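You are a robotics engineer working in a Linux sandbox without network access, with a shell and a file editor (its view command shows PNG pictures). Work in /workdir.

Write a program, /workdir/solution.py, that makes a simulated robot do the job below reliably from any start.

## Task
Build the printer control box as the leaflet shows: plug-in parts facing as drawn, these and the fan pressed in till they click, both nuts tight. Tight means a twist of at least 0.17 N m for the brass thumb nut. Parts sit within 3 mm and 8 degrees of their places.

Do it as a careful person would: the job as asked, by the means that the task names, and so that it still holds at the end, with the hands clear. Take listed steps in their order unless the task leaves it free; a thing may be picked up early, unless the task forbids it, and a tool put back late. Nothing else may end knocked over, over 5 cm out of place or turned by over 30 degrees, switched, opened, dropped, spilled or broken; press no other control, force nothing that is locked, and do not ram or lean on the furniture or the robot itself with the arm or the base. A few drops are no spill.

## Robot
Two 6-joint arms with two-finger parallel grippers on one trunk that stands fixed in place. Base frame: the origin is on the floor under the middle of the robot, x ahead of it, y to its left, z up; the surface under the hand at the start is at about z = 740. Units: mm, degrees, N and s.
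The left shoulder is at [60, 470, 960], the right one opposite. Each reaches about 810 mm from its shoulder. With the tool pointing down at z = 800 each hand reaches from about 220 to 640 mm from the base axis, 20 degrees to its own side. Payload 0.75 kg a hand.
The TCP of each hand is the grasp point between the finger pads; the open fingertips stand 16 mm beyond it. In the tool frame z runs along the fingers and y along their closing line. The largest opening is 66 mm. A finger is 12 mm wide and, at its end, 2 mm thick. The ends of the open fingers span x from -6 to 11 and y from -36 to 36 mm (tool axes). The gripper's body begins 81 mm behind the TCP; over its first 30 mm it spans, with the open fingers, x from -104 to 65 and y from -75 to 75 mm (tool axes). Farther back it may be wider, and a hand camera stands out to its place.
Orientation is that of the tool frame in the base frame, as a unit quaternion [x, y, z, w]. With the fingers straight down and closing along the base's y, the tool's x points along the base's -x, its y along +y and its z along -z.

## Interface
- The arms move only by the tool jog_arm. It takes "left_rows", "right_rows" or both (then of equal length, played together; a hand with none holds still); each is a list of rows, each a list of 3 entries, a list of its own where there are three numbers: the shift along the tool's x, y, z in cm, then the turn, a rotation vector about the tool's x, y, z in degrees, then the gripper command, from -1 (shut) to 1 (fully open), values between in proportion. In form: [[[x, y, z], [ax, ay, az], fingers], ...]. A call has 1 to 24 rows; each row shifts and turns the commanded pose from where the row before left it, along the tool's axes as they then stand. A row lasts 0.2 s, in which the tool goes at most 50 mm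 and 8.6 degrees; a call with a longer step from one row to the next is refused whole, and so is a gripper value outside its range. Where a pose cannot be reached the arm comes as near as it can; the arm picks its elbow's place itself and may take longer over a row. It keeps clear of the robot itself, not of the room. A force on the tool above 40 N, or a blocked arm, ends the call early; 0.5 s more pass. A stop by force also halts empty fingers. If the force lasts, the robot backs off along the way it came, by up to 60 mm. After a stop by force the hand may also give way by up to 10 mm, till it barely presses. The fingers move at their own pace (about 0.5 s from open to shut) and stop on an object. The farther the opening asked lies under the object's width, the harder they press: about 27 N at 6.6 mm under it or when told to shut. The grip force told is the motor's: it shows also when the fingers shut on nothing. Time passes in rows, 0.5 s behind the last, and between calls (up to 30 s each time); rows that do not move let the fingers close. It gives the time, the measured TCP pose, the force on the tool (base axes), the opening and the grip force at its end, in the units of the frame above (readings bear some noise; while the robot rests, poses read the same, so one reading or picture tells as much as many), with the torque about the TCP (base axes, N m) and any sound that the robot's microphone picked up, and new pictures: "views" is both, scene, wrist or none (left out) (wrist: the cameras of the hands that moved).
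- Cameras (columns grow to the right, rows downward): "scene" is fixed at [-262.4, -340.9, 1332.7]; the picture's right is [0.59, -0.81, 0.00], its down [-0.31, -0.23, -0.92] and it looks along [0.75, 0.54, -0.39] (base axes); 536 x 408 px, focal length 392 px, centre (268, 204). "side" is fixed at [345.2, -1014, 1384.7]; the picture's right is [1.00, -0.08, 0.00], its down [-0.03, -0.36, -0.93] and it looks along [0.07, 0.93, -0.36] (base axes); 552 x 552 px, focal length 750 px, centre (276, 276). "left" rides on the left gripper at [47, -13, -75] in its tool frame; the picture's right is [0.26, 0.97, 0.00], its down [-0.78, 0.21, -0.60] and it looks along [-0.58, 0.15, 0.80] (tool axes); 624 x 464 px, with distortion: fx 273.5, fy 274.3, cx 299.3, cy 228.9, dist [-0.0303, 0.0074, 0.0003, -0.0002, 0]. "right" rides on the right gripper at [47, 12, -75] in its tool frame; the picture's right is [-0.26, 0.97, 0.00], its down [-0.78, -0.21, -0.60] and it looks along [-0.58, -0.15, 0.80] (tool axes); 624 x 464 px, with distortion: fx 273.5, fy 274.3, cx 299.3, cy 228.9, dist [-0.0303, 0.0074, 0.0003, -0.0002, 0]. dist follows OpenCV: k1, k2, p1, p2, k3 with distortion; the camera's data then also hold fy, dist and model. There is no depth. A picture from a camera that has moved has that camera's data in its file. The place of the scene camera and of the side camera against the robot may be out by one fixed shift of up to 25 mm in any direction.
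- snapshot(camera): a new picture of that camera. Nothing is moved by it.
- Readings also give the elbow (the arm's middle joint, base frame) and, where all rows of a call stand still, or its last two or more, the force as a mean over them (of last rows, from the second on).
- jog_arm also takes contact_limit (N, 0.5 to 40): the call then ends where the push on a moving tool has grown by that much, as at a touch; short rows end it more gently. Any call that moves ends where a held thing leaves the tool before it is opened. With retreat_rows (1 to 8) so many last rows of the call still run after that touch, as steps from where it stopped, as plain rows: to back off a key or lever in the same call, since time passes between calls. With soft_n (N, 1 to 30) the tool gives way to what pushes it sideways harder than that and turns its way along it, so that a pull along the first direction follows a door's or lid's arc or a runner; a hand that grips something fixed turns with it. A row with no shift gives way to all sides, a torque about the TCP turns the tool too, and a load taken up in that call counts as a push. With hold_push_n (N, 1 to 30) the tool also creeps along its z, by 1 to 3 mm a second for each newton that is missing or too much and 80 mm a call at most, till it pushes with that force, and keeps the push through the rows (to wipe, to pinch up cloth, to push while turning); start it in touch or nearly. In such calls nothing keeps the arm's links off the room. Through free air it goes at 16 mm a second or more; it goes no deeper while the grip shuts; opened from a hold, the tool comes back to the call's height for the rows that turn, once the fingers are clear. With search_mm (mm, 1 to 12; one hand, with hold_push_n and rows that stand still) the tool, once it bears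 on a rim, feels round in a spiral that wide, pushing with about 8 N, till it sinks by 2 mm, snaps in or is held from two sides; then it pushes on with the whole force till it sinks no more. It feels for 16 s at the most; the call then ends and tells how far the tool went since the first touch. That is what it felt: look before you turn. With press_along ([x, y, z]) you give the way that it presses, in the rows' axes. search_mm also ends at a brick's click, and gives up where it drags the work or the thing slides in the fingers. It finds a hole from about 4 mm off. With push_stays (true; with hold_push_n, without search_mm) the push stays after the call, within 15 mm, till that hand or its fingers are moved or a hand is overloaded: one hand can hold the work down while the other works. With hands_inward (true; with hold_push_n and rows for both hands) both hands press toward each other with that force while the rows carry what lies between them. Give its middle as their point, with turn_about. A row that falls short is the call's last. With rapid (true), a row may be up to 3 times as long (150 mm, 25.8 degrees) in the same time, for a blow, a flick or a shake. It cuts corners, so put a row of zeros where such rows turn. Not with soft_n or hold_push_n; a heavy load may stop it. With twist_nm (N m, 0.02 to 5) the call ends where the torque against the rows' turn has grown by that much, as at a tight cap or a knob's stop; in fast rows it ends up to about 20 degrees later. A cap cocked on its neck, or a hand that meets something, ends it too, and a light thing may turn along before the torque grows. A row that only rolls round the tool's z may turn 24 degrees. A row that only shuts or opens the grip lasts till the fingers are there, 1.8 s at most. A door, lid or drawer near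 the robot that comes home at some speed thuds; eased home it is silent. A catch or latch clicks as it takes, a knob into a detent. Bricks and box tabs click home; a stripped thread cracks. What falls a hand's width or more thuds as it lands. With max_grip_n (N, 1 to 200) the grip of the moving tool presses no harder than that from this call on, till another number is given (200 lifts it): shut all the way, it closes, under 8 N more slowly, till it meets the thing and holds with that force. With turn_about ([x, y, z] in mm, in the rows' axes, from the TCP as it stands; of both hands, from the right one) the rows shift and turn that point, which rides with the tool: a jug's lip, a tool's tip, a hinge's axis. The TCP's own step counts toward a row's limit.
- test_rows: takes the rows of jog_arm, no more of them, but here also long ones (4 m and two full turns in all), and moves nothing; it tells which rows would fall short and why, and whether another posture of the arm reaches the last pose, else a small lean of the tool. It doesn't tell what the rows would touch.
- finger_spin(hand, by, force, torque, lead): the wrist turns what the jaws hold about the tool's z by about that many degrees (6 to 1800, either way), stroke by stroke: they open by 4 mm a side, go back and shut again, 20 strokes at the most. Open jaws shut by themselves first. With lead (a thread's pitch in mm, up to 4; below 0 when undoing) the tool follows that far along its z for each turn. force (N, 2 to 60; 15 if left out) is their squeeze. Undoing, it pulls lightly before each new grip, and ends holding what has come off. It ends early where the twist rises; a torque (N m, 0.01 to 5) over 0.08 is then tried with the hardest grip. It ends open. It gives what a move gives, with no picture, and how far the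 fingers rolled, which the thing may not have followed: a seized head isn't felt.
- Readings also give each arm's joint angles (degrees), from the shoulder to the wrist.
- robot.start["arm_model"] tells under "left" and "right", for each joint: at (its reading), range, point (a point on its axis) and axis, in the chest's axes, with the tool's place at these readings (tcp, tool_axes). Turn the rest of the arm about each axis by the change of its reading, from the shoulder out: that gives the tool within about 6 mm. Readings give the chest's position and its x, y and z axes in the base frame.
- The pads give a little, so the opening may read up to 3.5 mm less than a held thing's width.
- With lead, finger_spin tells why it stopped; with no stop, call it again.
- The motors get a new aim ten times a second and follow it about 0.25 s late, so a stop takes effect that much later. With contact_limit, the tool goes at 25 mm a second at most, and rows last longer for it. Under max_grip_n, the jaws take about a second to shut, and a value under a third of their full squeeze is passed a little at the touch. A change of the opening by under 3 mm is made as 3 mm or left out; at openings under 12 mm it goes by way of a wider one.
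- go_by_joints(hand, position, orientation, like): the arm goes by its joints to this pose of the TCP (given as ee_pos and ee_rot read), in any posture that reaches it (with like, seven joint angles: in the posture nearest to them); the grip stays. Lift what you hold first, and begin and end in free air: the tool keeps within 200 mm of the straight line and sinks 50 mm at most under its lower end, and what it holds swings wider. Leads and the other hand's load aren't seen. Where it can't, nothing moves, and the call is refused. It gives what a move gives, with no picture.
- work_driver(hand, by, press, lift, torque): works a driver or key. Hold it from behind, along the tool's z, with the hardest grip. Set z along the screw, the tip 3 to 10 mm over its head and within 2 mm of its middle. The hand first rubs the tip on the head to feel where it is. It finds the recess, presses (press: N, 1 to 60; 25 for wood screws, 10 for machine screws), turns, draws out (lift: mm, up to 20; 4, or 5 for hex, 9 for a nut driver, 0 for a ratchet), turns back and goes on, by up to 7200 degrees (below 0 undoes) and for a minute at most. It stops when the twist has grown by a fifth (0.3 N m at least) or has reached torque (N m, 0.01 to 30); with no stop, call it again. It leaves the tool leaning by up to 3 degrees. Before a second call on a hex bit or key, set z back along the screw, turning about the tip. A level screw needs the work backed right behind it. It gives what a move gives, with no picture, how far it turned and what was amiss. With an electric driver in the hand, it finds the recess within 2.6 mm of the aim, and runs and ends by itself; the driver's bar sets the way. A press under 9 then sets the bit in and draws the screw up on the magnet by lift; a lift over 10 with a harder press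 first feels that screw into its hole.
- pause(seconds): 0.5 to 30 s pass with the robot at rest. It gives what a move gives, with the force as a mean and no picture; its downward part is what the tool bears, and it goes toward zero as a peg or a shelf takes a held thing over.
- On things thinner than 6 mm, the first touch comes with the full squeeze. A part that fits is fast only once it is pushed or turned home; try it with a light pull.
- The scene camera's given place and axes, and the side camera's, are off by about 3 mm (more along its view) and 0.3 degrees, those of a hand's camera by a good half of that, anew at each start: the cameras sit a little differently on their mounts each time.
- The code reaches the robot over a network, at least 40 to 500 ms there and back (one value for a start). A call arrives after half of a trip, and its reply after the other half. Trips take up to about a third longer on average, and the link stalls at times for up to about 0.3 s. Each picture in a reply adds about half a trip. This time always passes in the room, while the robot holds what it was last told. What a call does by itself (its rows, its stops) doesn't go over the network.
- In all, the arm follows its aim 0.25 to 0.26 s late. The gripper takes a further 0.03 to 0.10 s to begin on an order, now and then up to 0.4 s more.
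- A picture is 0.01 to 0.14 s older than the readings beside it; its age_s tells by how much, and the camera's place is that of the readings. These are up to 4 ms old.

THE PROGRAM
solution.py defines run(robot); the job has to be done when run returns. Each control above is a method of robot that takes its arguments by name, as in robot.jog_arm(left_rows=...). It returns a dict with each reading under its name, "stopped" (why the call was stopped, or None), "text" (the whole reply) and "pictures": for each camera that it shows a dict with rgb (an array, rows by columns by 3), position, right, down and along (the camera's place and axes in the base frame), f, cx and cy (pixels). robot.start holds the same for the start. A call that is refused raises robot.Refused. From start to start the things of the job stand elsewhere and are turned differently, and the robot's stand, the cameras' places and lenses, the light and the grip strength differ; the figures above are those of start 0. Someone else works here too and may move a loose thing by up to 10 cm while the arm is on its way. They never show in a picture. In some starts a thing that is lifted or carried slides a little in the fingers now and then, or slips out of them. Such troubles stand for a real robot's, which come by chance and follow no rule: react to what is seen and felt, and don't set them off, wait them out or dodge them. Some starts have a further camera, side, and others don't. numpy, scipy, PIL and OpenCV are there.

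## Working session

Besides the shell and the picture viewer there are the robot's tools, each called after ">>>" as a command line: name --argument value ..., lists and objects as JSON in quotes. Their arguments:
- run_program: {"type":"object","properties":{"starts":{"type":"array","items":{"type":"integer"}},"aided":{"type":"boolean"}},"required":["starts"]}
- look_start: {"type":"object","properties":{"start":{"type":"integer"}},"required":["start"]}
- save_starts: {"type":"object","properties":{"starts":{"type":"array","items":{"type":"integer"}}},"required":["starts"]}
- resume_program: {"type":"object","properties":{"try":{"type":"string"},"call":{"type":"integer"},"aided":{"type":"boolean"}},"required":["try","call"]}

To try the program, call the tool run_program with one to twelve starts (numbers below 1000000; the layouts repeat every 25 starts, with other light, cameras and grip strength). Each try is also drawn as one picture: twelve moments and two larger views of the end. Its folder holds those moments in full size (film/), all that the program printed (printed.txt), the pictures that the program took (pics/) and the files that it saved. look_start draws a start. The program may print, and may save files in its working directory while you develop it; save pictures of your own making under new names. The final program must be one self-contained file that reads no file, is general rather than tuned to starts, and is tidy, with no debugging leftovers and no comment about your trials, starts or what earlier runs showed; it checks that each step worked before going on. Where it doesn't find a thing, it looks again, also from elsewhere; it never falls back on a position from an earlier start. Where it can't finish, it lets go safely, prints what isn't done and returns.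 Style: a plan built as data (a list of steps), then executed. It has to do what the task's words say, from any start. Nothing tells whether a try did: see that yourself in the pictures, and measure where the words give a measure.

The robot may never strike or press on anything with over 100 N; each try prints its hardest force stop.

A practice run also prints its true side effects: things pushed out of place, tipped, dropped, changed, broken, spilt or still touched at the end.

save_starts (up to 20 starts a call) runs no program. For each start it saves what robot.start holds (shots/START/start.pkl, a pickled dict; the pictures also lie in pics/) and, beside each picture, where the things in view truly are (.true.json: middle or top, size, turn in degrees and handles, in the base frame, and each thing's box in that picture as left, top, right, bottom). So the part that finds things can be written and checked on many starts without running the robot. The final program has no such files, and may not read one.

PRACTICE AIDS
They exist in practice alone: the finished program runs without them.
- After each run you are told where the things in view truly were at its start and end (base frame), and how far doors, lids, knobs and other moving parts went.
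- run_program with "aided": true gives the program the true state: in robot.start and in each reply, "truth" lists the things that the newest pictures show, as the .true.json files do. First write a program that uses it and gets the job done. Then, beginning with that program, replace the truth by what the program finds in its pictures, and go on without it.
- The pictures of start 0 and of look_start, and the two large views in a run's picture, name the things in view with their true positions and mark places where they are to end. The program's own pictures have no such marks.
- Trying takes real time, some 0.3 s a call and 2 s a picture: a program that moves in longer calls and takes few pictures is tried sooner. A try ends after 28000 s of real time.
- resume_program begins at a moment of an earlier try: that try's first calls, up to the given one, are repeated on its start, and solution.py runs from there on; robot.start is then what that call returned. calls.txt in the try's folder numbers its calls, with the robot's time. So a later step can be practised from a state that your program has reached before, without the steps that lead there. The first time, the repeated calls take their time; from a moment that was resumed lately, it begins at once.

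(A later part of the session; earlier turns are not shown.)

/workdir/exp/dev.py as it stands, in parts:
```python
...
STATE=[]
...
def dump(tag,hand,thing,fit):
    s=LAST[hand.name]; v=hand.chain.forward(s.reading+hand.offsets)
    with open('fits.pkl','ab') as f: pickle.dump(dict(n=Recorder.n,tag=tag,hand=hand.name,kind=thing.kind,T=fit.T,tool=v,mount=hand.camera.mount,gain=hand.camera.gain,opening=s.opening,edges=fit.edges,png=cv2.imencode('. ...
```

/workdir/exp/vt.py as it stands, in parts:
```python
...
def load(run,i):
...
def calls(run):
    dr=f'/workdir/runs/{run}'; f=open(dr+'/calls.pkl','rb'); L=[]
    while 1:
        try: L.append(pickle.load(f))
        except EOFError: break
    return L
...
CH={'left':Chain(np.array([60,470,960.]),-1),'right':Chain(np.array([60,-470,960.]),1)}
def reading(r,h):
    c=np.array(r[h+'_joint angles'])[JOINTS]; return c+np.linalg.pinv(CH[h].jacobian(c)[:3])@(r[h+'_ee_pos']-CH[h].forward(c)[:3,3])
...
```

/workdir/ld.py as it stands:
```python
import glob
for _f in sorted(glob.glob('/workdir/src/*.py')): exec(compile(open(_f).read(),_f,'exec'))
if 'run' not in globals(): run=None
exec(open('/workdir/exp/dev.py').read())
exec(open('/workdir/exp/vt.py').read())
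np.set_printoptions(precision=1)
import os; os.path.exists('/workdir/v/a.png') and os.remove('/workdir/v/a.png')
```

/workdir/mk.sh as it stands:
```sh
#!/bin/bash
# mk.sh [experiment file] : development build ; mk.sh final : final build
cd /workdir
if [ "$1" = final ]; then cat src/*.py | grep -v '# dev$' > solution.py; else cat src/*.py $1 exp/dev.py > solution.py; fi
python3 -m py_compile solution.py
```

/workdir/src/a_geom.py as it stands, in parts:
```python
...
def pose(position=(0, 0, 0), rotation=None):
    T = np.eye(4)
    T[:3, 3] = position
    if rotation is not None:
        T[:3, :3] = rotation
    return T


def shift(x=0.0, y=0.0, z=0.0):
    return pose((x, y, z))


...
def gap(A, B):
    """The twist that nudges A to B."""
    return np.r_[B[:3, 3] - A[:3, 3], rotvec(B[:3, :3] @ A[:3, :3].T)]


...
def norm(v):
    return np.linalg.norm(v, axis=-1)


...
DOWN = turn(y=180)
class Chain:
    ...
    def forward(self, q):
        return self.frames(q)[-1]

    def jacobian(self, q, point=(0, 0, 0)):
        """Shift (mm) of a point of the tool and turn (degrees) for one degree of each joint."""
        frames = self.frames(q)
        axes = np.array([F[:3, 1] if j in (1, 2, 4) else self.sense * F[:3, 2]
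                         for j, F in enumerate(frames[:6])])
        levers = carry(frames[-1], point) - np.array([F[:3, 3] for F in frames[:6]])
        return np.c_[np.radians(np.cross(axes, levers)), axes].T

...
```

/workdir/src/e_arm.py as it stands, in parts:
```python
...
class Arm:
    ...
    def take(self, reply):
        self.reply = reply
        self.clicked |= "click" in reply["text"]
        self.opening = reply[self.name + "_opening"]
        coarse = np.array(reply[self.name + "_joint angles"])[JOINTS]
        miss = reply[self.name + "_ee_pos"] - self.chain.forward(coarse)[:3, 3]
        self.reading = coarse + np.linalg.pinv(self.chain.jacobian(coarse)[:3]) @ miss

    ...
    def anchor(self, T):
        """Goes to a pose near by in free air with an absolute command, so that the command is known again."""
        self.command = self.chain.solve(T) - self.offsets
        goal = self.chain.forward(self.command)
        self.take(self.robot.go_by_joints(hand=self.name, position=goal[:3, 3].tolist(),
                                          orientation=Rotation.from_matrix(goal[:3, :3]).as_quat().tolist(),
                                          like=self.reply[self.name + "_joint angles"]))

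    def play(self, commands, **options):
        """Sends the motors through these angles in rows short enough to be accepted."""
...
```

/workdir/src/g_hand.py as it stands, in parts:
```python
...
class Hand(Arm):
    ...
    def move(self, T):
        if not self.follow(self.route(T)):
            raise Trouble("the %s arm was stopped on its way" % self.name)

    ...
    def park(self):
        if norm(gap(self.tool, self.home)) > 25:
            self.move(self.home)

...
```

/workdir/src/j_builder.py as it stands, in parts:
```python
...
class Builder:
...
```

View /workdir/v/a.png

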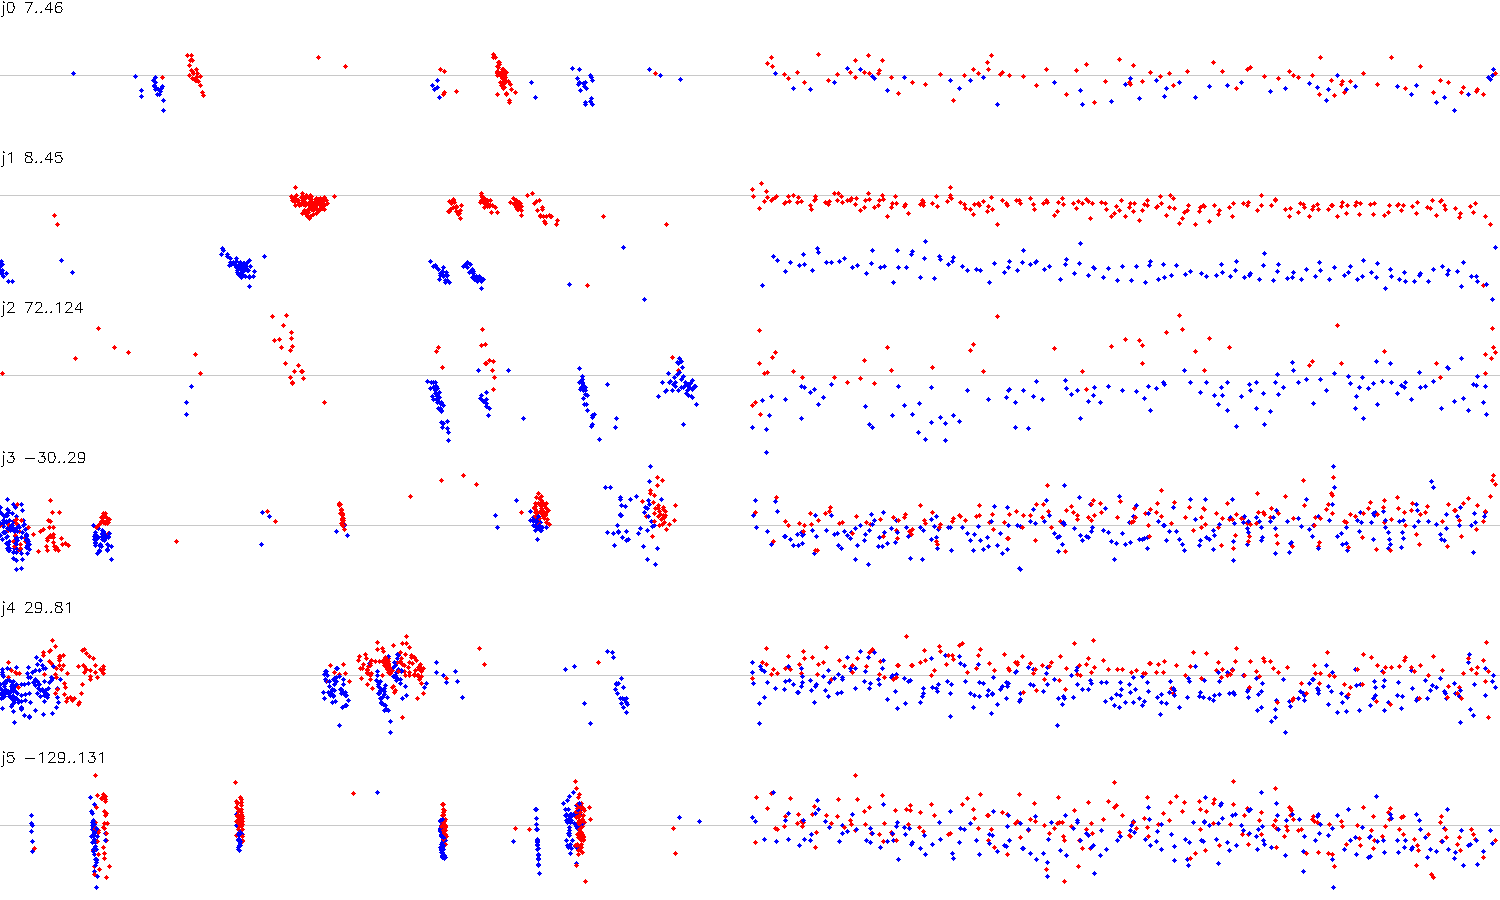

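```bash
cd /workdir && export OMP_NUM_THREADS=1 OPENBLAS_NUM_THREADS=1 && cat > exp/m15.py <<'E'
exec(open('/workdir/ld.py').read())
np.set_printoptions(precision=2)
D=[d for d in pickle.load(open('joint.pkl','rb')) if d['h']=='left']
ch=CH['left']; E=[]
for a,b in zip(D,D[1:]):
    if a['name']=='jog_arm' and a['rows']:
        st=b['name']=='pause' or not b['rows']
        E.append(dict(a,lag=a['c']-(b['q'] if st else a['q']),dq=a['q']-a['q0'],st=st,size=norm(gap(ch.forward(a['c0']),ch.forward(a['c']))[:3])))
# cluster repeated moves
C=[]
for e in E:
    for c in C:
        if norm(c[0]['q']-e['q'])<8 and norm(c[0]['dq']-e['dq'])<2+.1*norm(e['dq']) and c[0]['st']==e['st']: c.append(e); break
    else: C.append([e])
for c in C:
    if len(c)>=12:
        m=np.mean([e['lag'] for e in c],0)
        for e in c: e['r']=e['lag']-m; e['x']=ch.jacobian(e['q'])@e['r']
        print(len(c),'size %.0f'%np.mean([e['size'] for e in c]),c[0]['st'],'dq',np.mean([e['dq'] for e in c],0).round(1),'lag',m,'sdq',np.std([e['r'] for e in c],0),'sdx',np.std([e['x'] for e in c],0))
X=np.array([e['x'] for e in E if 'x' in e]); R=np.array([e['r'] for e in E if 'x' in e])
print(np.corrcoef(R.T)); print(np.corrcoef(X.T))
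for lo,hi in((0,8),(8,20),(20,50),(50,1000)):
    P=[(a['x'],b['x']) for a,b in zip(E,E[1:]) if 'x' in a and 'x' in b and lo<b['size']<=hi]
    P=np.array(P); print(lo,hi,len(P),np.array([np.corrcoef(P[:,0,k],P[:,1,k])[0,1] for k in range(6)]),(P[:,0]-P[:,1]).std(0))
E
python3 exp/m15.py | sed 's/  */ /g'
```

```text
28 size 124 True dq [-28.3 17.4 -20.5 29.7 15.4 39.4] lag [-0.25 -0.39 -0.68 0.32 0.42 0.16] sdq [0.14 0.23 0.34 0.13 0.27 0.23] sdx [0.87 0.95 0.8 0.12 0.14 0.15]
30 size 91 True dq [ 11.5 7.4 0.8 -15.3 -3.8 -20.4] lag [ 0.06 -0.53 0.22 -0.06 -0.1 -0.22] sdq [0.17 0.29 0.41 0.14 0.26 0.23] sdx [1.31 1.26 1.12 0.16 0.17 0.14]
29 size 41 True dq [ 8.9 -14.7 23.2 -14.5 -25.3 -45.6] lag [-0.01 -2.44 0.33 -0.03 -0.19 -0.34] sdq [0.17 0.22 0.27 0.17 0.26 0.26] sdx [0.71 0.93 0.76 0.15 0.16 0.19]
12 size 20 True dq [ 0.5 2.8 0.1 -1.6 -2.6 2.9] lag [-0.01 -0.39 0.12 -0.23 -0.34 0.11] sdq [0.12 0.15 0.35 0.13 0.28 0.17] sdx [1.38 1.45 0.76 0.21 0.22 0.15]
22 size 23 True dq [ 0.1 -2.3 0. 0.7 2.7 -1.1] lag [-0.06 -2.64 -0.04 0.09 0.12 -0.28] sdq [0.08 0.2 0.07 0.08 0.17 0.17] sdx [0.63 0.62 1.05 0.19 0.18 0.1 ]
12 size 20 True dq [-18. -8.9 14.4 46. -21.7 -53. ] lag [-0.15 -0.33 0.26 0.48 -0.16 -0.51] sdq [0.25 0.22 0.4 0.34 0.27 0.5 ] sdx [1.37 1.47 0.69 0.14 0.11 0.16]
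30 size 12 False dq [ 0.3 1.5 -0. -0. -1.5 -0.1] lag [ 0.01 -0.28 -0.23 0.23 -0.22 -0.27] sdq [0.21 0.16 0.54 0.43 0.31 0.51] sdx [2.88 1.53 1.32 0.19 0.33 0.18]
91 size 7 False dq [-0. 0.1 -0. 0.1 -0.1 -0.1] lag [-0.19 -1.07 -0.02 0.41 -0.08 -0.44] sdq [0.16 0.99 0.37 0.33 0.34 0.44] sdx [3.36 1.29 6.02 0.31 0.84 0.19]
21 size 2 True dq [-0. 0. -0. 0.2 -0.1 -0.1] lag [-0.21 0.27 0.02 0.68 -0.33 -0.99] sdq [0.2 0.05 0.24 0.36 0.22 0.43] sdx [1.51 0.92 0.54 0.17 0.21 0.17]
21 size 44 True dq [ 0.1 -4.1 -0.3 -3.3 4.4 3.8] lag [-0.08 -2.39 -0.31 0.11 0.15 -0.02] sdq [0.14 0.13 0.17 0.36 0.2 0.48] sdx [0.82 0.68 0.7 0.18 0.15 0.14]
16 size 123 True dq [ -3.5 -10.8 -9.4 -23.1 22.7 -19.8] lag [-0.19 -2.32 -0.64 0.12 0.38 -0.42] sdq [0.14 0.24 0.26 0.13 0.31 0.2 ] sdx [1. 0.95 1.39 0.13 0.15 0.17]
16 size 146 True dq [ 31.7 20.9 -26.6 -22. 30.8 -6.9] lag [ 0.16 -0.5 -0.57 -0.3 0.31 -0.2 ] sdq [0.12 0.34 0.43 0.11 0.31 0.2 ] sdx [1.18 0.96 1.49 0.16 0.13 0.13]
19 size 103 True dq [ -6.4 5.5 7.8 -4.2 -14.8 -0.2] lag [-0.24 -0.56 0.43 -0.26 -0.28 -0.17] sdq [0.22 0.3 0.43 0.15 0.35 0.25] sdx [1.13 1.63 1.22 0.18 0.18 0.1 ]
19 size 49 True dq [-18.1 -17.1 22.6 26.5 -29.1 13.1] lag [-0.24 -1.65 0.27 0.31 -0.26 -0.15] sdq [0.17 0.99 0.21 0.18 0.19 0.29] sdx [2.43 1.27 6.16 0.42 0.88 0.19]
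19 size 42 True dq [ 12.9 9.5 -8.4 -18.1 11.8 60. ] lag [-0.1 -0.47 0.25 -0.13 -0.23 -0.04] sdq [0.13 0.24 0.4 0.15 0.28 0.21] sdx [1.41 1.03 1.09 0.13 0.13 0.14]
35 size 11 False dq [ 0. 1.6 -0.1 -1.1 -1.1 1.1] lag [-0.09 -0.38 -0.06 -0.17 -0.4 -0.04] sdq [0.23 0.24 0.42 0.34 0.25 0.39] sdx [2.64 1.76 1.51 0.21 0.36 0.17]
117 size 7 False dq [-0. 0.1 -0. -0.1 -0.1 0.1] lag [-0.16 -1.28 0.15 -0.15 -0.35 -0.02] sdq [0.21 1.03 0.34 0.31 0.27 0.39] sdx [2.66 1.96 6. 0.48 0.74 0.18]
29 size 4 True dq [-0. 0. -0. -0.2 -0.2 0.1] lag [-0.12 0.21 0.1 -0.23 -0.45 0.25] sdq [0.18 0.05 0.3 0.33 0.19 0.42] sdx [1.73 1.41 0.74 0.12 0.26 0.2 ]
29 size 45 True dq [ 0.1 -4.1 -0.4 4. 4.6 -4.4] lag [-0.09 -2.4 -0.28 -0.22 -0. 0.01] sdq [0.11 0.3 0.33 0.25 0.38 0.3 ] sdx [0.87 0.61 1.01 0.19 0.24 0.14]
27 size 120 True dq [ 3.5 -12.4 -7.6 24.2 24.2 -11.5] lag [-0.1 -2.3 -0.43 0.18 0.14 -0.35] sdq [0.24 0.31 0.34 0.14 0.21 0.33] sdx [1.54 1.38 1.33 0.15 0.12 0.14]
27 size 43 True dq [-11. 12.1 -13.3 15.8 15.3 -7.7] lag [-0.2 -0.46 0.22 0.23 -0.08 -0.42] sdq [0.18 0.26 0.38 0.14 0.3 0.24] sdx [1.18 1.24 1.11 0.12 0.13 0.16]
34 size 21 False dq [-0.2 1.5 -0.1 0.6 -1.2 -0.7] lag [-0.27 -0.7 0.08 0.31 -0.31 -0.34] sdq [0.14 0.75 0.47 0.15 0.35 0.21] sdx [3.31 1.15 4.72 0.21 0.74 0.16]
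31 size 12 False dq [-0. 0. -0. -0. 0.1 -0. ] lag [-0.17 -2.24 -0.01 0.11 0.08 -0.18] sdq [0.23 0.68 0.51 0.18 0.38 0.29] sdx [2.28 1.38 3.42 0.23 0.59 0.18]
45 size 4 True dq [-0. -0. -0.1 -0. 0.1 -0. ] lag [-0.15 -2.3 0.05 0.16 -0. -0.15] sdq [0.17 0.34 0.37 0.14 0.26 0.22] sdx [1.7 1.12 1.78 0.16 0.31 0.15]
28 size 23 True dq [ 0. -2.2 0. -0.6 2.6 1. ] lag [-0.05 -2.67 -0.06 0.03 0.18 0.03] sdq [0.06 0.2 0.12 0.09 0.25 0.18] sdx [0.73 0.47 1.08 0.12 0.3 0.11]
19 size 19 True dq [ 15.8 -11.2 19.1 -42.3 -28.1 48.6] lag [-0.06 -0.49 0.27 -0.07 -0.21 -0.09] sdq [0.19 0.28 0.23 0.21 0.22 0.34] sdx [0.99 0.98 1.36 0.15 0.12 0.12]
16 size 19 False dq [-0.1 3.7 -1.5 0.2 -0.4 0.1] lag [-0.2 -0.36 -0.6 0.17 0.09 -0.11] sdq [0.23 0.24 0.37 0.17 0.23 0.31] sdx [1.11 1.52 0.71 0.15 0.17 0.15]
24 size 15 False dq [ 0.2 1.3 -0.2 -0.6 -0.6 1.1] lag [ 0.01 -0.87 -0.17 -0.3 -0.34 0.14] sdq [0.21 0.98 0.53 0.17 0.21 0.29] sdx [2.51 1.31 5.28 0.47 0.54 0.16]
14 size 12 False dq [-0. 0. -0.1 0. 0. 0. ] lag [-0.15 -2.18 -0.14 -0.08 -0.07 -0.02] sdq [0.17 0.45 0.42 0.18 0.33 0.26] sdx [1.66 1.3 2.05 0.32 0.3 0.17]
26 size 5 True dq [-0. -0. -0. -0. 0.1 -0. ] lag [-0.12 -2.26 0.07 -0.08 -0.12 -0.07] sdq [0.14 0.24 0.32 0.17 0.24 0.27] sdx [1.39 1.12 0.99 0.18 0.23 0.17]
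[[ 1. 0.15 -0.19 -0.33 0.1 0.62]
 [ 0.15 1. -0.38 -0.12 0.01 0.08]
 [-0.19 -0.38 1. 0.24 -0.6 -0.16]
 [-0.33 -0.12 0.24 1. -0.08 -0.77]
 [ 0.1 0.01 -0.6 -0.08 1. 0.04]
 [ 0.62 0.08 -0.16 -0.77 0.04 1. ]]
[[ 1. -0.53 0.66 -0.55 -0.76 -0. ]
 [-0.53 1. -0.4 0.34 0.47 0.19]
 [ 0.66 -0.4 1. -0.79 -0.89 0.1 ]
 [-0.55 0.34 -0.79 1. 0.78 -0.11]
 [-0.76 0.47 -0.89 0.78 1. -0.09]
 [-0. 0.19 0.1 -0.11 -0.09 1. ]]
0 8 224 [0.61 0.68 0.63 0.63 0.57 0.39] [2.41 1.23 4.37 0.31 0.63 0.2 ]
8 20 265 [ 0.1 0.39 -0.3 -0.1 -0.27 0.33] [3.24 1.6 5.96 0.4 0.83 0.19]
20 50 209 [ 0.21 0.27 0.04 0.18 -0.07 0.11] [1.85 1.34 3.03 0.26 0.49 0.21]
50 1000 130 [0.29 0.23 0.21 0.53 0.23 0.16] [1.37 1.38 1.48 0.15 0.2 0.19]
```

```bash
cd /workdir && export OMP_NUM_THREADS=1 OPENBLAS_NUM_THREADS=1 && cat >> exp/m15.py <<'E'
print('----')
for lo,hi in((0,2),(2,4),(4,8),(8,16),(16,30),(30,60),(60,1000)):
    out=[]
    for j in range(6):
        d=[b['lag'][j]-a['lag'][j] for a,b in zip(E,E[1:]) if lo<b['size']<=hi and a['dq'][j]*b['dq'][j]>0 and min(abs(a['dq'][j]),abs(b['dq'][j]))>.12 and (a['st'] or abs(a['dq'][j])<1.6) and (b['st'] or abs(b['dq'][j])<1.6)]
        out.append(f'{len(d)}:{np.sqrt(np.mean(np.square(d))):.2f}' if d else '-')
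    print(lo,hi,out)
E
python3 exp/m15.py | sed -n '/----/,$p'; python3 - <<'E'
import pickle
f=open('/workdir/runs/011_start5/calls.pkl','rb')
L=[pickle.load(f) for _ in range(36)]
for k in (27,33,35): print(L[k][1]); print(L[k][2]['text'][:300]); print([x for x in L[k][2]['text'].split('\n') if not x.startswith(('left','right','chest','time'))])
E
```

```text
----
0 2 ['-', '7:0.11', '4:0.32', '16:0.20', '16:0.14', '12:0.31']
2 4 ['2:0.29', '10:0.19', '3:0.31', '16:0.41', '13:0.22', '15:0.47']
4 8 ['2:0.22', '4:0.14', '7:0.38', '9:0.47', '20:0.18', '11:0.57']
8 16 ['51:0.21', '15:0.26', '27:0.43', '103:0.35', '87:0.33', '77:0.43']
16 30 ['46:0.16', '70:1.95', '37:0.71', '83:0.28', '21:0.38', '75:0.36']
30 60 ['51:0.20', '2:0.14', '48:0.45', '33:0.21', '49:0.33', '86:0.35']
60 1000 ['14:0.32', '102:0.45', '92:0.47', '120:0.38', '104:0.41', '60:0.40']
{'left_rows': [[[0.10561786878904514, -0.036370917581257343, 0.8376318807962662], [0.20927545958304086, -0.026986395974081836, -0.06136365399368141], np.float64(-0.24242424242424243)], [[0.1401121939978111, 0.10018724240808297, 0.8967152615016971], [0.191666387284339, 0.07548376741849842, 0.0816849655124714], np.float64(-0.24242424242424243)]]}
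time: 457.7
left_ee_pos: [599.8, 318.2, 792.7]
left_ee_rot: [0.746, -0.666, -0.011, -0.004]
left_wrist_force: [3.0, -1.0, 3.8]
left_ft_torque: [-0.01, 0.23, 0.02]
left_opening: 25.0
left_finger_force: 0.1
left_joint angles: [16.1, 54.5, 0.0, 53.5, -1.0, 72.9, 112.9]
left_elbow: [327.8, 392.8, 1086.0
[]
{'left_rows': [[[-0.2030132149720913, 0.17742028303312055, -0.3573685556307282], [-0.17279329228161472, -0.1451697013372425, 0.15665752733790367], np.float64(-0.24242424242424243)], [[0.09588852557367886, 0.002790779587576253, 0.35641026466124687], [-0.37622814610901156, -0.09798503934751439, -0.17870384356729868], np.float64(-0.24242424242424243)]]}
time: 463.7
left_ee_pos: [597.7, 317.1, 782.6]
left_ee_rot: [0.744, -0.668, -0.011, -0.005]
left_wrist_force: [-12.7, 4.4, 2.1]
left_ft_torque: [-0.09, -0.1, 0.03]
left_opening: 25.0
left_finger_force: 0.1
left_joint angles: [16.2, 54.9, 0.0, 54.8, -1.1, 71.2, 112.7]
left_elbow: [329.0, 392.0, 1083.
[]
{'left_rows': [[[0.0, 0.0, 0.0], [0.0, 0.0, 0.0], -1.0]]}
time: 465.7
left_ee_pos: [597.8, 316.6, 782.4]
left_ee_rot: [0.747, -0.665, -0.011, -0.005]
left_wrist_force: [-13.4, 3.5, 1.2]
left_mean force: [-13.14, 4.03, 1.12]
left_ft_torque: [-0.11, -0.18, -0.04]
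left_opening: 13.1
left_finger_force: 33.0
left_joint angles: [16.3, 55.0, 0.0, 54.6, -1.1, 71.2
[]
```

```bash
cd /workdir && cat > exp/e9.py <<'E'


def run(robot):
    b=Builder(robot); STATE.extend([b.finder,{}]); h=b.hands[0]
    h.anchor(shift(z=5)@h.tool); b.hands[1].park()
    T=shift(400,100,900)@DOWN; h.move(T); R=[]
    def rec(tag,r): R.append((tag,r['time'],r['left_ee_pos'],r['left_joint angles'],r.get('left_mean force',r['left_wrist_force']),r['left_ft_torque']))
    def jog(tag,rows,n,**k):
        h.anchor(T); rec(tag,robot.pause(seconds=1))
        for i in range(n): rec(tag,robot.jog_arm(left_rows=[[[-x/10,y/10,-z/10],[0,0,0],1] for x,y,z in rows],**k))
    d=np.array([.74,.67,0]); Z=(0,0,0)
    jog('tiny',[d*.01],12); jog('0.3',[d*.3],14); jog('1',[d*1],14); jog('3',[d*3],14)
    jog('3+zeros',[d*3,Z,Z],14); jog('10x0.3',[d*.3]*10,12); jog('3 contact',[d*3],14,contact_limit=30)
    jog('3 soft',[d*3],12,soft_n=30); jog('zero',[Z],6); jog('back forth',[d*10,-d*9],12); jog('down 3',[(0,0,-3)],14); jog('down 1',[(0,0,-1)],25)
    for i in range(12): h.anchor(pose(3*i*d)@T); rec('joints',h.reply)
    pickle.dump(R,open('fine.pkl','wb'))
E
./mk.sh exp/e9.py
```

```text
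(no output)
```

>>> run_program --starts '[5,2]' --aided true

```text
start 5: the program ran to its end; ended at 227 s after 202 calls; force stops 0; side effects: none; picture: runs/012_start5/film.png
truly, at the start (base frame, mm): main board middle [598.0, 312.0, 767.0], turned -84.0 degrees; case hood middle [564.0, -195.0, 769.0], turned -90.0 degrees; motor driver middle [413.0, 317.0, 749.0], turned -121.0 degrees; motor driver middle [558.0, 418.0, 756.0], turned -44.0 degrees; motor driver middle [422.0, 177.0, 748.0], turned -89.0 degrees; motor driver middle [430.0, 419.0, 756.0], turned 37.0 degrees; red blade fuse middle [502.0, 411.0, 751.0], turned -62.0 degrees; blue blade fuse middle [449.0, 292.0, 751.0], turned 15.0 degrees; green terminal plug middle [432.0, -94.0, 754.0], turned 147.0 degrees; orange terminal plug middle [475.0, -71.0, 754.0], turned 91.0 degrees; radio module middle [467.0, 213.0, 762.0], turned -90.0 degrees; case fan middle [422.0, -155.0, 756.0], turned -97.0 degrees; brass thumb nut middle [421.0, -237.0, 751.0], turned -81.0 degrees; brass thumb nut middle [462.0, -299.0, 755.0], turned -90.0 degrees; module board middle [528.0, 315.0, 748.0], turned -90.0 degrees; control case middle [558.0, 60.0, 769.0], turned -90.0 degrees
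truly, at the end (base frame, mm): main board middle [598.0, 312.0, 767.0], turned -84.0 degrees; case hood middle [564.0, -195.0, 769.0], turned -90.0 degrees; motor driver middle [413.0, 317.0, 749.0], turned -121.0 degrees; motor driver middle [558.0, 418.0, 756.0], turned -44.0 degrees; motor driver middle [422.0, 177.0, 748.0], turned -89.0 degrees; motor driver middle [430.0, 419.0, 756.0], turned 37.0 degrees; red blade fuse middle [502.0, 411.0, 751.0], turned -62.0 degrees; blue blade fuse middle [449.0, 292.0, 751.0], turned 15.0 degrees; green terminal plug middle [432.0, -94.0, 754.0], turned 147.0 degrees; orange terminal plug middle [475.0, -71.0, 754.0], turned 91.0 degrees; radio module middle [467.0, 213.0, 762.0], turned -90.0 degrees; case fan middle [422.0, -155.0, 756.0], turned -97.0 degrees; brass thumb nut middle [421.0, -237.0, 751.0], turned -81.0 degrees; brass thumb nut middle [462.0, -299.0, 755.0], turned -90.0 degrees; control case middle [558.0, 60.0, 769.0], turned -90.0 degrees; module board middle [528.0, 315.0, 748.0], turned -90.0 degrees

start 2: the program ran to its end; ended at 215 s after 202 calls; force stops 0; side effects: none; picture: runs/012_start2/film.png
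truly, at the start (base frame, mm): main board middle [575.0, 394.0, 766.0], turned -140.0 degrees; case hood middle [588.0, -201.0, 769.0], turned -97.0 degrees; motor driver middle [527.0, 232.0, 756.0], turned 4.0 degrees; motor driver middle [578.0, 235.0, 756.0], turned -123.0 degrees; motor driver middle [437.0, 184.0, 748.0], turned -115.0 degrees; motor driver middle [428.0, 301.0, 756.0], turned 115.0 degrees; red blade fuse middle [584.0, 200.0, 747.0], turned -73.0 degrees; blue blade fuse middle [420.0, 227.0, 751.0], turned -143.0 degrees; green terminal plug middle [421.0, -249.0, 746.0], turned 79.0 degrees; orange terminal plug middle [471.0, -73.0, 754.0], turned -177.0 degrees; radio module middle [456.0, 225.0, 762.0], turned -87.0 degrees; case fan middle [487.0, -191.0, 758.0], turned -97.0 degrees; brass thumb nut middle [480.0, -246.0, 755.0], turned -97.0 degrees; brass thumb nut middle [474.0, -291.0, 755.0], turned -97.0 degrees; module board middle [512.0, 330.0, 748.0], turned -87.0 degrees; control case middle [558.0, 60.0, 769.0], turned -90.0 degrees
truly, at the end (base frame, mm): main board middle [575.0, 394.0, 766.0], turned -140.0 degrees; case hood middle [588.0, -201.0, 769.0], turned -97.0 degrees; motor driver middle [527.0, 232.0, 756.0], turned 4.0 degrees; motor driver middle [578.0, 235.0, 756.0], turned -123.0 degrees; motor driver middle [437.0, 184.0, 748.0], turned -115.0 degrees; motor driver middle [428.0, 301.0, 756.0], turned 115.0 degrees; red blade fuse middle [584.0, 200.0, 747.0], turned -73.0 degrees; blue blade fuse middle [420.0, 227.0, 751.0], turned -143.0 degrees; green terminal plug middle [421.0, -249.0, 746.0], turned 79.0 degrees; orange terminal plug middle [471.0, -73.0, 754.0], turned -177.0 degrees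; radio module middle [456.0, 225.0, 762.0], turned -87.0 degrees; case fan middle [487.0, -191.0, 758.0], turned -97.0 degrees; brass thumb nut middle [480.0, -246.0, 755.0], turned -97.0 degrees; brass thumb nut middle [474.0, -291.0, 755.0], turned -97.0 degrees; control case middle [558.0, 60.0, 769.0], turned -90.0 degrees; module board middle [512.0, 330.0, 748.0], turned -87.0 degrees
```

```bash
cd /workdir && cat > exp/m16.py <<'E'
import pickle,numpy as np,itertools,sys
np.set_printoptions(suppress=True,linewidth=220,precision=1)
for run in sys.argv[1:]:
    R=pickle.load(open(f'/workdir/runs/{run}/fine.pkl','rb')); d=np.array([[.74,.67,0],[.67,-.74,0],[0,0,1]])
    for tag,g in itertools.groupby(R,key=lambda r:r[0]):
        g=list(g); P=np.array([r[2] for r in g])@d.T; F=np.array([r[4] for r in g])@d.T; S=np.diff(P,axis=0)
        print(tag,'dt %.1f'%np.diff([r[1] for r in g]).mean(),'sd steps',S[3:].std(0).round(2).tolist(),'sd dF',np.diff(F,axis=0)[3:].std(0))
        if run==sys.argv[1]:
            for k in (range(3) if 'down' in tag else [0]): print('    ',' '.join(f'{v:.1f}' for v in S[:,k]))
E
python3 exp/m16.py 012_start5 012_start2
```

```text
tiny dt 0.9 sd steps [0.05, 0.06, 0.1] sd dF [0.3 0.2 0.2]
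     -0.1 -0.1 -0.1 0.0 -0.1 0.1 -0.1 0.0 -0.1 0.0 -0.0 0.0
0.3 dt 0.9 sd steps [0.26, 0.1, 0.06] sd dF [0.4 2.8 1.4]
     0.0 -0.1 0.1 0.1 0.2 0.1 0.3 0.0 0.3 0.3 0.1 1.0 0.3 0.1
1 dt 0.9 sd steps [0.74, 0.13, 0.12] sd dF [0.4 2.2 0.7]
     -0.1 0.0 0.0 0.3 1.7 1.0 1.8 0.6 1.8 0.1 0.1 1.9 0.4 1.7
3 dt 0.9 sd steps [0.58, 0.19, 0.23] sd dF [1.2 3.4 1.3]
     0.3 3.0 2.5 3.5 2.7 2.1 3.7 3.6 2.8 3.0 3.0 1.9 2.3 2.8
3+zeros dt 1.3 sd steps [0.6, 0.11, 0.2] sd dF [0.3 2.4 0.6]
     1.3 3.2 3.2 2.5 3.1 2.3 3.2 2.4 3.5 3.5 3.2 1.6 3.7 2.6
10x0.3 dt 2.7 sd steps [0.32, 0.14, 0.12] sd dF [0.7 2.2 0.7]
     0.3 3.1 3.2 3.0 2.4 2.3 2.8 2.9 2.8 2.9 2.3 3.3
3 contact dt 0.9 sd steps [0.53, 0.09, 0.23] sd dF [0.7 2.8 1.3]
     0.9 2.9 2.4 2.9 2.5 2.3 3.7 2.7 3.7 2.8 3.7 2.6 2.8 3.7
3 soft dt 0.9 sd steps [0.38, 0.16, 0.18] sd dF [0.6 2.7 1. ]
     0.2 3.2 3.7 2.3 3.0 3.2 2.4 3.3 3.2 2.5 3.0 3.0
zero dt 0.9 sd steps [0.03, 0.03, 0.05] sd dF [0.3 0.2 0.2]
     -0.1 0.1 -0.1 0.0 -0.1 0.0
back forth dt 1.1 sd steps [0.62, 0.49, 0.57] sd dF [0.8 4.8 1.4]
     3.1 -0.5 0.8 1.8 0.4 0.4 1.8 -0.1 1.0 1.3 1.0 1.4
down 3 dt 0.9 sd steps [0.18, 0.54, 0.98] sd dF [0.8 1.3 0.8]
     -0.3 0.0 0.0 -0.6 0.0 -0.2 0.1 0.0 -0.1 0.1 -0.0 -0.1 0.0 0.1
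     0.2 1.0 0.4 0.0 0.3 0.6 0.5 -0.9 0.6 -0.4 0.9 0.1 -0.6 0.1
     0.2 -0.9 -1.2 -1.5 -1.4 -1.9 -3.2 -3.3 -4.4 -3.2 -1.7 -2.2 -3.1 -4.0
down 1 dt 0.9 sd steps [0.14, 0.36, 0.46] sd dF [0.5 3.  0.9]
     -0.1 0.2 -0.1 0.1 -0.0 0.0 0.5 0.0 -0.2 0.1 -0.0 0.2 -0.2 0.1 -0.1 -0.1 0.0 0.0 0.0 -0.1 -0.1 0.1 0.0 -0.1 0.0
     0.2 0.3 0.2 0.1 0.8 0.1 1.0 0.1 0.7 0.1 0.5 0.3 -0.2 -0.1 -0.1 -0.2 0.0 0.3 -0.5 -0.1 -0.1 0.3 0.3 0.3 0.7
     0.5 0.3 0.4 0.3 0.3 0.2 0.1 0.1 0.1 -0.1 0.0 -0.6 -0.8 -0.9 -0.4 -0.2 -0.6 -0.7 -1.7 -0.1 -0.1 -0.1 -0.1 -0.1 -0.2
joints dt 0.9 sd steps [0.27, 0.14, 0.16] sd dF [0.5 1.  0.6]
     1.1 3.2 3.2 3.0 2.8 2.6 3.3 3.0 2.7 3.2 2.6
tiny dt 0.9 sd steps [0.04, 0.1, 0.05] sd dF [0.2 0.5 0.2]
0.3 dt 0.9 sd steps [0.3, 0.09, 0.17] sd dF [0.8 2.  0.6]
1 dt 0.8 sd steps [0.26, 0.14, 0.12] sd dF [1.1 2.4 0.6]
3 dt 0.9 sd steps [0.35, 0.16, 0.24] sd dF [0.4 2.7 1.2]
3+zeros dt 1.2 sd steps [0.47, 0.2, 0.31] sd dF [0.3 3.1 0.8]
10x0.3 dt 2.7 sd steps [0.65, 0.17, 0.27] sd dF [0.6 2.5 1. ]
3 contact dt 0.8 sd steps [0.49, 0.17, 0.18] sd dF [0.9 2.4 1.4]
3 soft dt 0.8 sd steps [0.36, 0.14, 0.26] sd dF [1.1 1.5 1.1]
zero dt 0.9 sd steps [0.06, 0.03, 0.05] sd dF [0.3 0.4 0.1]
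back forth dt 1.0 sd steps [0.39, 0.22, 0.11] sd dF [0.8 3.7 1.1]
down 3 dt 0.9 sd steps [0.18, 0.44, 0.59] sd dF [0.7 0.7 0.5]
down 1 dt 0.8 sd steps [0.13, 0.3, 0.48] sd dF [0.6 2.  1. ]
joints dt 0.9 sd steps [0.16, 0.12, 0.15] sd dF [0.5 2.2 0.6]
```

```bash
cd /workdir && export OMP_NUM_THREADS=1 OPENBLAS_NUM_THREADS=1 && cat > exp/m17.py <<'E'
exec(open('/workdir/ld.py').read())
np.set_printoptions(precision=2)
ch=CH['left']; D=[]; c0=None
for n,(name,k,r,stt) in enumerate(calls(sys.argv[1])):
    if 'left_ee_pos' in r and 'left' in stt and n>3 and (name=='pause' or 'left_rows' in k):
        q=reading(r,'left'); c=stt['left'][0]; J=ch.jacobian(q); J[:3]=np.degrees(J[:3])/1000
        tau=J.T@np.r_[r.get('left_mean force',r['left_wrist_force']),r['left_ft_torque']]
        lev=-np.degrees(ch.jacobian(q,(0,0,-110))[2])/1000
        D.append(np.r_[n,name=='pause',0 if c0 is None else norm(gap(ch.forward(c0),ch.forward(c))[:3]),c-q,tau,lev,q]); c0=c
D=np.array(D); D=D[D[:,0]<2140]; P=D[:,1]==1; res=np.zeros((len(D),6))
for j in range(6):
    X=np.c_[np.ones(len(D)),D[:,9+j],D[:,15+j]]; c=np.linalg.lstsq(X[P],D[P,3+j],rcond=None)[0]; res[:,j]=D[:,3+j]-X@c
    print(j,c,'kp',(-57.3/c[1]).round(),'res',res[P,j].std().round(2),'tau range',np.percentile(D[P,9+j],[3,25,50,75,97]))
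np.set_printoptions(precision=1)
for d,r in list(zip(D,res))[60:100]: print(int(d[0]),'P' if d[1] else ' ','%3.0f'%d[2],(ch.jacobian(d[21:27])@r)[:3],d[9:12])
E
python3 exp/m17.py 011_start5
```

```text
0 [-0.1 -0.2  0. ] kp 289.0 res 0.18 tau range [-0.74 -0.14 -0.02  0.13  0.91]
1 [-2.94 -0.61  4.23] kp 94.0 res 0.65 tau range [-1.36 -1.13  0.27  1.39  1.96]
2 [ 0.59 -0.18 -3.23] kp 314.0 res 0.35 tau range [-2.46 -1.13 -0.59  1.12  2.56]
3 [ 0.05 -0.15 -8.38] kp 387.0 res 0.24 tau range [-0.36 -0.12 -0.01  0.09  0.28]
4 [-0.    0.05 -0.37] kp -1255.0 res 0.34 tau range [-1.46 -0.52 -0.09  0.09  1.47]
5 [-0.16 -0.7   0.  ] kp 82.0 res 0.34 tau range [-0.06 -0.02  0.    0.03  0.07]
79     0 [ -2.   -0.7 -10.3] [-0.  -0.1 -0.2]
80    42 [ 0.3 -0.3  0.1] [-0.1  1.4  0.2]
81 P   0 [ 0.1 -0.8 -0.6] [ 0.   1.4 -0. ]
83   122 [-1.6 -0.4 -1.1] [-0.2  1.8  1.2]
84 P   0 [-0.9 -0.7 -0.5] [-0.2  1.4  0.7]
86   123 [-1.5 -2.  -7.8] [1.1 0.6 2.7]
87 P   0 [-1.6 -1.8 -7.1] [1.  0.4 2.4]
89   102 [-4.  -2.6 -4.9] [ 0.3 -0.9 -0.8]
90 P   0 [-2.4 -2.4 -2.8] [-0.2 -1.1 -0.9]
92    41 [ 1.6 -2.9  4.1] [ 0.1  0.3 -2. ]
93 P   0 [ 2.7 -2.9  4.5] [-0.2  0.3 -2.3]
95    43 [-0.9  1.  -3.5] [ 0.  -1.3 -0.9]
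96 P   0 [-0.8  1.  -3.1] [ 0.1 -1.1 -0.9]
98     0 [-0.1  0.6 -1.8] [-0.  -1.2 -1.1]
99    20 [-1.8  0.6 -6.3] [-0.1 -0.2  1. ]
100 P   0 [-1.4  0.9 -5.6] [-0.4 -0.3  0.9]
102    10 [-2.   1.4 -7.2] [-0.4  0.2  2.3]
103     0 [-3.5  3.1 -7.1] [-0.5  0.2  2.6]
104    31 [ 0.6 -2.5  4.5] [ 0.4  1.1 -0.1]
105 P   0 [ 0.3 -2.   3. ] [ 0.2  1.3 -0.2]
107    21 [-0.4  0.4 -4.5] [-0.2 -1.1 -1. ]
108 P   0 [ 0.3  0.1 -2.8] [-0.1 -1.2 -1.2]
110    11 [ 0.1 -0.5 -5.9] [ 0.4 -0.2  1.7]
111     4 [-3.3  1.1 -7.9] [0.6 1.1 2.4]
112     1 [-2.8  0.1 -6.6] [0.6 0.5 2.2]
113     6 [-1.  -1.5 -5.1] [ 0.4 -0.4  1.5]
114     3 [-1.5 -0.1 -6. ] [ 0.  -0.4  0.7]
115     3 [ 2.8 -0.1 -0.9] [ 0.2 -1.9  0. ]
116     1 [ 5.8 -0.8  3.3] [ 0.  -3.4  0.1]
117     0 [-0.5  1.2 -8.9] [-0.2 -0.1 -0.3]
118    43 [-0.5 -0.1 -2.1] [0.  2.1 1.6]
119 P   0 [-0.2 -0.3 -1.7] [0.1 1.9 1.3]
121   123 [2.5 0.7 1.2] [-0.   1.6  0.9]
122 P   0 [ 1.4 -0.7  0. ] [0.  1.6 1.1]
124   146 [-1.7 -2.1 -5.2] [-0.4  0.4  2.3]
125 P   0 [-1.9 -0.7 -6.2] [-0.9  0.5  2.6]
127   103 [ 0.6  1.4 -4.3] [ 0.4 -1.1 -1. ]
128 P   0 [ 0.7  1.2 -3.2] [ 0.3 -1.  -1. ]
130    48 [ 3.  -2.1  4.1] [-0.   0.1 -2.3]
131 P   0 [ 3.7 -3.   4.4] [ 0.2  0.1 -2.4]
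```

```bash
cd /workdir && cat > exp/e9.py <<'E'


def run(robot):
    b=Builder(robot); STATE.extend([b.finder,{}]); h=b.hands[0]
    h.anchor(shift(z=5)@h.tool); b.hands[1].park()
    T=shift(400,100,900)@DOWN; h.move(T); R=[]
    h.anchor(T); c=h.command.copy(); e=np.eye(6)
    for tag,away in (('waist12',-12*e[0]),('waist2',-2*e[0]),('all',np.array([-12,-10,-10,-10,-10,-40]))):
        for i in range(11):
            h.play([c+away]); h.play([c]); h.take(robot.pause(seconds=.5)); L=[h.command-h.reading]
            for k in range(1,6): h.play([c-k*.25*np.sign(away)]); L.append(h.command-h.reading)
            R.append((tag,np.array(L)))
    for i in range(11):
        h.play([c+away]); h.anchor(T); h.take(robot.pause(seconds=.5)); L=[h.command-h.reading]
        for k in range(1,6): h.anchor(h.chain.forward(c-k*.25*np.sign(away))); L.append(h.command-h.reading)
        R.append(('joints',np.array(L)))
    pickle.dump((R,h.chain.jacobian(c)),open('fine.pkl','wb'))
E
./mk.sh exp/e9.py
```

```text
(no output)
```

>>> run_program --starts '[5]' --aided true

```text
start 5: the program ran to its end; ended at 394 s after 356 calls; force stops 0; side effects: none; picture: runs/013_start5/film.png
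truly, at the start (base frame, mm): main board middle [598.0, 312.0, 767.0], turned -84.0 degrees; case hood middle [564.0, -195.0, 769.0], turned -90.0 degrees; motor driver middle [413.0, 317.0, 749.0], turned -121.0 degrees; motor driver middle [558.0, 418.0, 756.0], turned -44.0 degrees; motor driver middle [422.0, 177.0, 748.0], turned -89.0 degrees; motor driver middle [430.0, 419.0, 756.0], turned 37.0 degrees; red blade fuse middle [502.0, 411.0, 751.0], turned -62.0 degrees; blue blade fuse middle [449.0, 292.0, 751.0], turned 15.0 degrees; green terminal plug middle [432.0, -94.0, 754.0], turned 147.0 degrees; orange terminal plug middle [475.0, -71.0, 754.0], turned 91.0 degrees; radio module middle [467.0, 213.0, 762.0], turned -90.0 degrees; case fan middle [422.0, -155.0, 756.0], turned -97.0 degrees; brass thumb nut middle [421.0, -237.0, 751.0], turned -81.0 degrees; brass thumb nut middle [462.0, -299.0, 755.0], turned -90.0 degrees; module board middle [528.0, 315.0, 748.0], turned -90.0 degrees; control case middle [558.0, 60.0, 769.0], turned -90.0 degrees
truly, at the end (base frame, mm): main board middle [598.0, 312.0, 767.0], turned -84.0 degrees; case hood middle [564.0, -195.0, 769.0], turned -90.0 degrees; motor driver middle [413.0, 317.0, 749.0], turned -121.0 degrees; motor driver middle [558.0, 418.0, 756.0], turned -44.0 degrees; motor driver middle [422.0, 177.0, 748.0], turned -89.0 degrees; motor driver middle [430.0, 419.0, 756.0], turned 37.0 degrees; red blade fuse middle [502.0, 411.0, 751.0], turned -62.0 degrees; blue blade fuse middle [449.0, 292.0, 751.0], turned 15.0 degrees; green terminal plug middle [432.0, -94.0, 754.0], turned 147.0 degrees; orange terminal plug middle [475.0, -71.0, 754.0], turned 91.0 degrees; radio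 module middle [467.0, 213.0, 762.0], turned -90.0 degrees; case fan middle [422.0, -155.0, 756.0], turned -97.0 degrees; brass thumb nut middle [421.0, -237.0, 751.0], turned -81.0 degrees; brass thumb nut middle [462.0, -299.0, 755.0], turned -90.0 degrees; control case middle [558.0, 60.0, 769.0], turned -90.0 degrees; module board middle [528.0, 315.0, 748.0], turned -90.0 degrees
```

```bash
cd /workdir && cat > exp/m16.py <<'E'
import pickle,numpy as np,itertools,sys
np.set_printoptions(suppress=True,linewidth=220,precision=2)
R,J=pickle.load(open(f'/workdir/runs/{sys.argv[1]}/fine.pkl','rb')); d=np.array([[.74,.67,0],[.67,-.74,0],[0,0,1]])
for tag,g in itertools.groupby(R,key=lambda r:r[0]):
    L=np.array([r[1] for r in g]); X=L@J[:3].T@d.T; print(tag,'mean lag first',L[:,0].mean(0),'last',L[:,-1].mean(0))
    for k in range(1 if 'waist' in tag else 3): print('   sd',X[...,k].std(0),'corr with first',np.corrcoef(X[...,k].T)[0],'step sd',np.diff(X[...,k],axis=1).std(0))
E
python3 exp/m16.py 013_start5
```

```text
waist12 mean lag first [ 0.22 -1.15 -0.05 -0.07 -0.1   0.08] last [ 0.3  -1.19  0.09 -0.03 -0.19  0.05]
   sd [1.69 1.16 0.97 0.95 0.77 0.58] corr with first [1.   0.83 0.7  0.61 0.44 0.32] step sd [0.98 0.99 0.81 0.65 0.55]
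waist2 mean lag first [ 0.41 -1.49  0.38 -0.12 -0.3   0.22] last [ 0.45 -1.47  0.42 -0.1  -0.34  0.19]
   sd [1.34 1.14 0.81 0.79 0.85 0.74] corr with first [1.   0.85 0.72 0.38 0.32 0.37] step sd [0.72 0.73 0.97 0.53 0.63]
all mean lag first [ 0.53 -0.6   1.09 -0.02 -0.54  0.53] last [ 0.57 -0.49  0.88  0.04 -0.32  0.51]
   sd [1.4  1.25 0.58 0.6  0.79 0.66] corr with first [1.   0.94 0.8  0.33 0.56 0.52] step sd [0.47 0.86 0.52 0.36 0.71]
   sd [1.5  1.12 0.9  0.81 0.89 0.65] corr with first [1.   0.8  0.73 0.81 0.42 0.2 ] step sd [0.9  0.58 0.35 0.54 0.79]
   sd [2.55 2.   1.68 1.95 1.6  1.77] corr with first [1.   0.96 0.87 0.71 0.8  0.76] step sd [0.86 0.82 1.15 1.07 0.74]
joints mean lag first [ 0.11 -0.31  0.    0.14  0.12  0.17] last [ 0.19 -0.2  -0.07  0.09  0.29  0.33]
   sd [0.22 0.29 0.17 0.22 0.18 0.36] corr with first [ 1.   -0.1   0.14 -0.13 -0.14  0.07] step sd [0.38 0.29 0.31 0.33 0.39]
   sd [0.4  0.5  0.57 0.66 0.5  0.52] corr with first [ 1.   -0.46 -0.28 -0.24 -0.35  0.36] step sd [0.77 0.66 0.68 0.46 0.79]
   sd [0.38 0.56 0.79 0.61 0.32 0.45] corr with first [ 1.   -0.48 -0.16 -0.08  0.43  0.22] step sd [0.81 0.88 0.91 0.56 0.57]
```

```bash
cd /workdir && export OMP_NUM_THREADS=1 OPENBLAS_NUM_THREADS=1
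python3 - <<'E'
exec(open('/workdir/ld.py').read())
L=calls('011_start5')
for n in list(range(2134,2166)):
    name,k,r,st=L[n]
    t=[(t['name'][:6],t['centre'],t['yaw'],t.get('tilt')) for t in r.get('truth') or [] if t['name'] in('main board','radio module')]
    if name=='snapshot': print(n,t)
    elif name=='pause': q=reading(r,'left'); print(n,CH['left'].forward(q+st['left'][1])[:3,3],(st['left'][0]-q).round(2).tolist(),r['left_wrist_force'])
print(L[2160][2]['text'][-420:]); print([k for k in L[2160][2] if not k.startswith(('left','right'))])
E
```

```text
2135 [392.7 107.9 807.1] [-0.01, -0.99, 0.54, 0.01, -0.23, 0.09] [0.6, -1.0, 2.5]
2136 [('main b', [394.0, 64.0, 763.0], -89.0, 0), ('radio ', [392.0, 109.0, 789.0], -89.0, 2)]
2140 [396.5 107.4 791.8] [0.28, -3.32, 1.08, 0.49, -0.55, -0.01] [7.7, -5.1, -2.0]
2141 [('main b', [394.0, 63.0, 763.0], -89.0, 0), ('radio ', [394.0, 108.0, 774.0], -89.0, 4)]
2145 [397.6 108.8 792.5] [0.42, -2.98, 0.32, 0.47, 0.44, 0.22] [10.7, -7.8, -2.0]
2146 [('main b', [392.0, 64.0, 763.0], -89.0, 0), ('radio ', [393.0, 110.0, 775.0], -89.0, 11)]
2150 [396.7 109.3 793.5] [0.28, -3.21, 0.59, 0.8, 0.6, -0.23] [10.3, -5.5, -3.2]
2151 [('main b', [391.0, 64.0, 763.0], -88.0, 0), ('radio ', [392.0, 109.0, 776.0], -87.0, 12)]
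2155 [395.5 109.9 793.6] [0.43, -3.17, 0.46, 0.69, 0.38, 0.04] [7.5, -3.4, -3.1]
2156 [('main b', [390.0, 63.0, 763.0], -88.0, 0), ('radio ', [390.0, 109.0, 776.0], -85.0, 13)]
2158 [393.2 105.9 793.2] [0.03, -1.75, 0.46, 0.8, -0.26, -0.3] [6.0, -1.7, 4.4]
2159 [('main b', [390.0, 63.0, 763.0], -88.0, 0), ('radio ', [388.0, 105.0, 776.0], -84.0, 13)]
2161 [395.  106.6 788.5] [0.0, 0.0, 0.0, 0.0, 0.0, 0.0] [7.9, 1.8, 11.2]
2162 [('main b', [387.0, 64.0, 763.0], -86.0, 0), ('radio ', [389.0, 105.0, 774.0], -86.0, 28)]
e: [0.11, -0.02, 0.02]
right_ft_torque: [0.03, 0.0, -0.02]
right_opening: 66.0
right_finger_force: 0.0
right_joint angles: [5.4, -22.2, 0.0, 131.3, 1.4, 70.8, 5.2]
right_elbow: [2.2, -475.1, 1260.0]
left joints allow a turn about the tool's z of: [40.0, -310.0]
the left tool went since the first touch: [1.8, 1.1, -4.8]
chest position: [-0.1, -0.1, 959.9]
chest axes: [[1.0, 0.0, 0.0], [0.0, 1.0, 0.0], [0.0, 0.0, 1.0]]
['stopped', 'text', 'time', 'the left tool went since the first touch', 'chest position', 'chest axes', 'truth', 'pictures']
```

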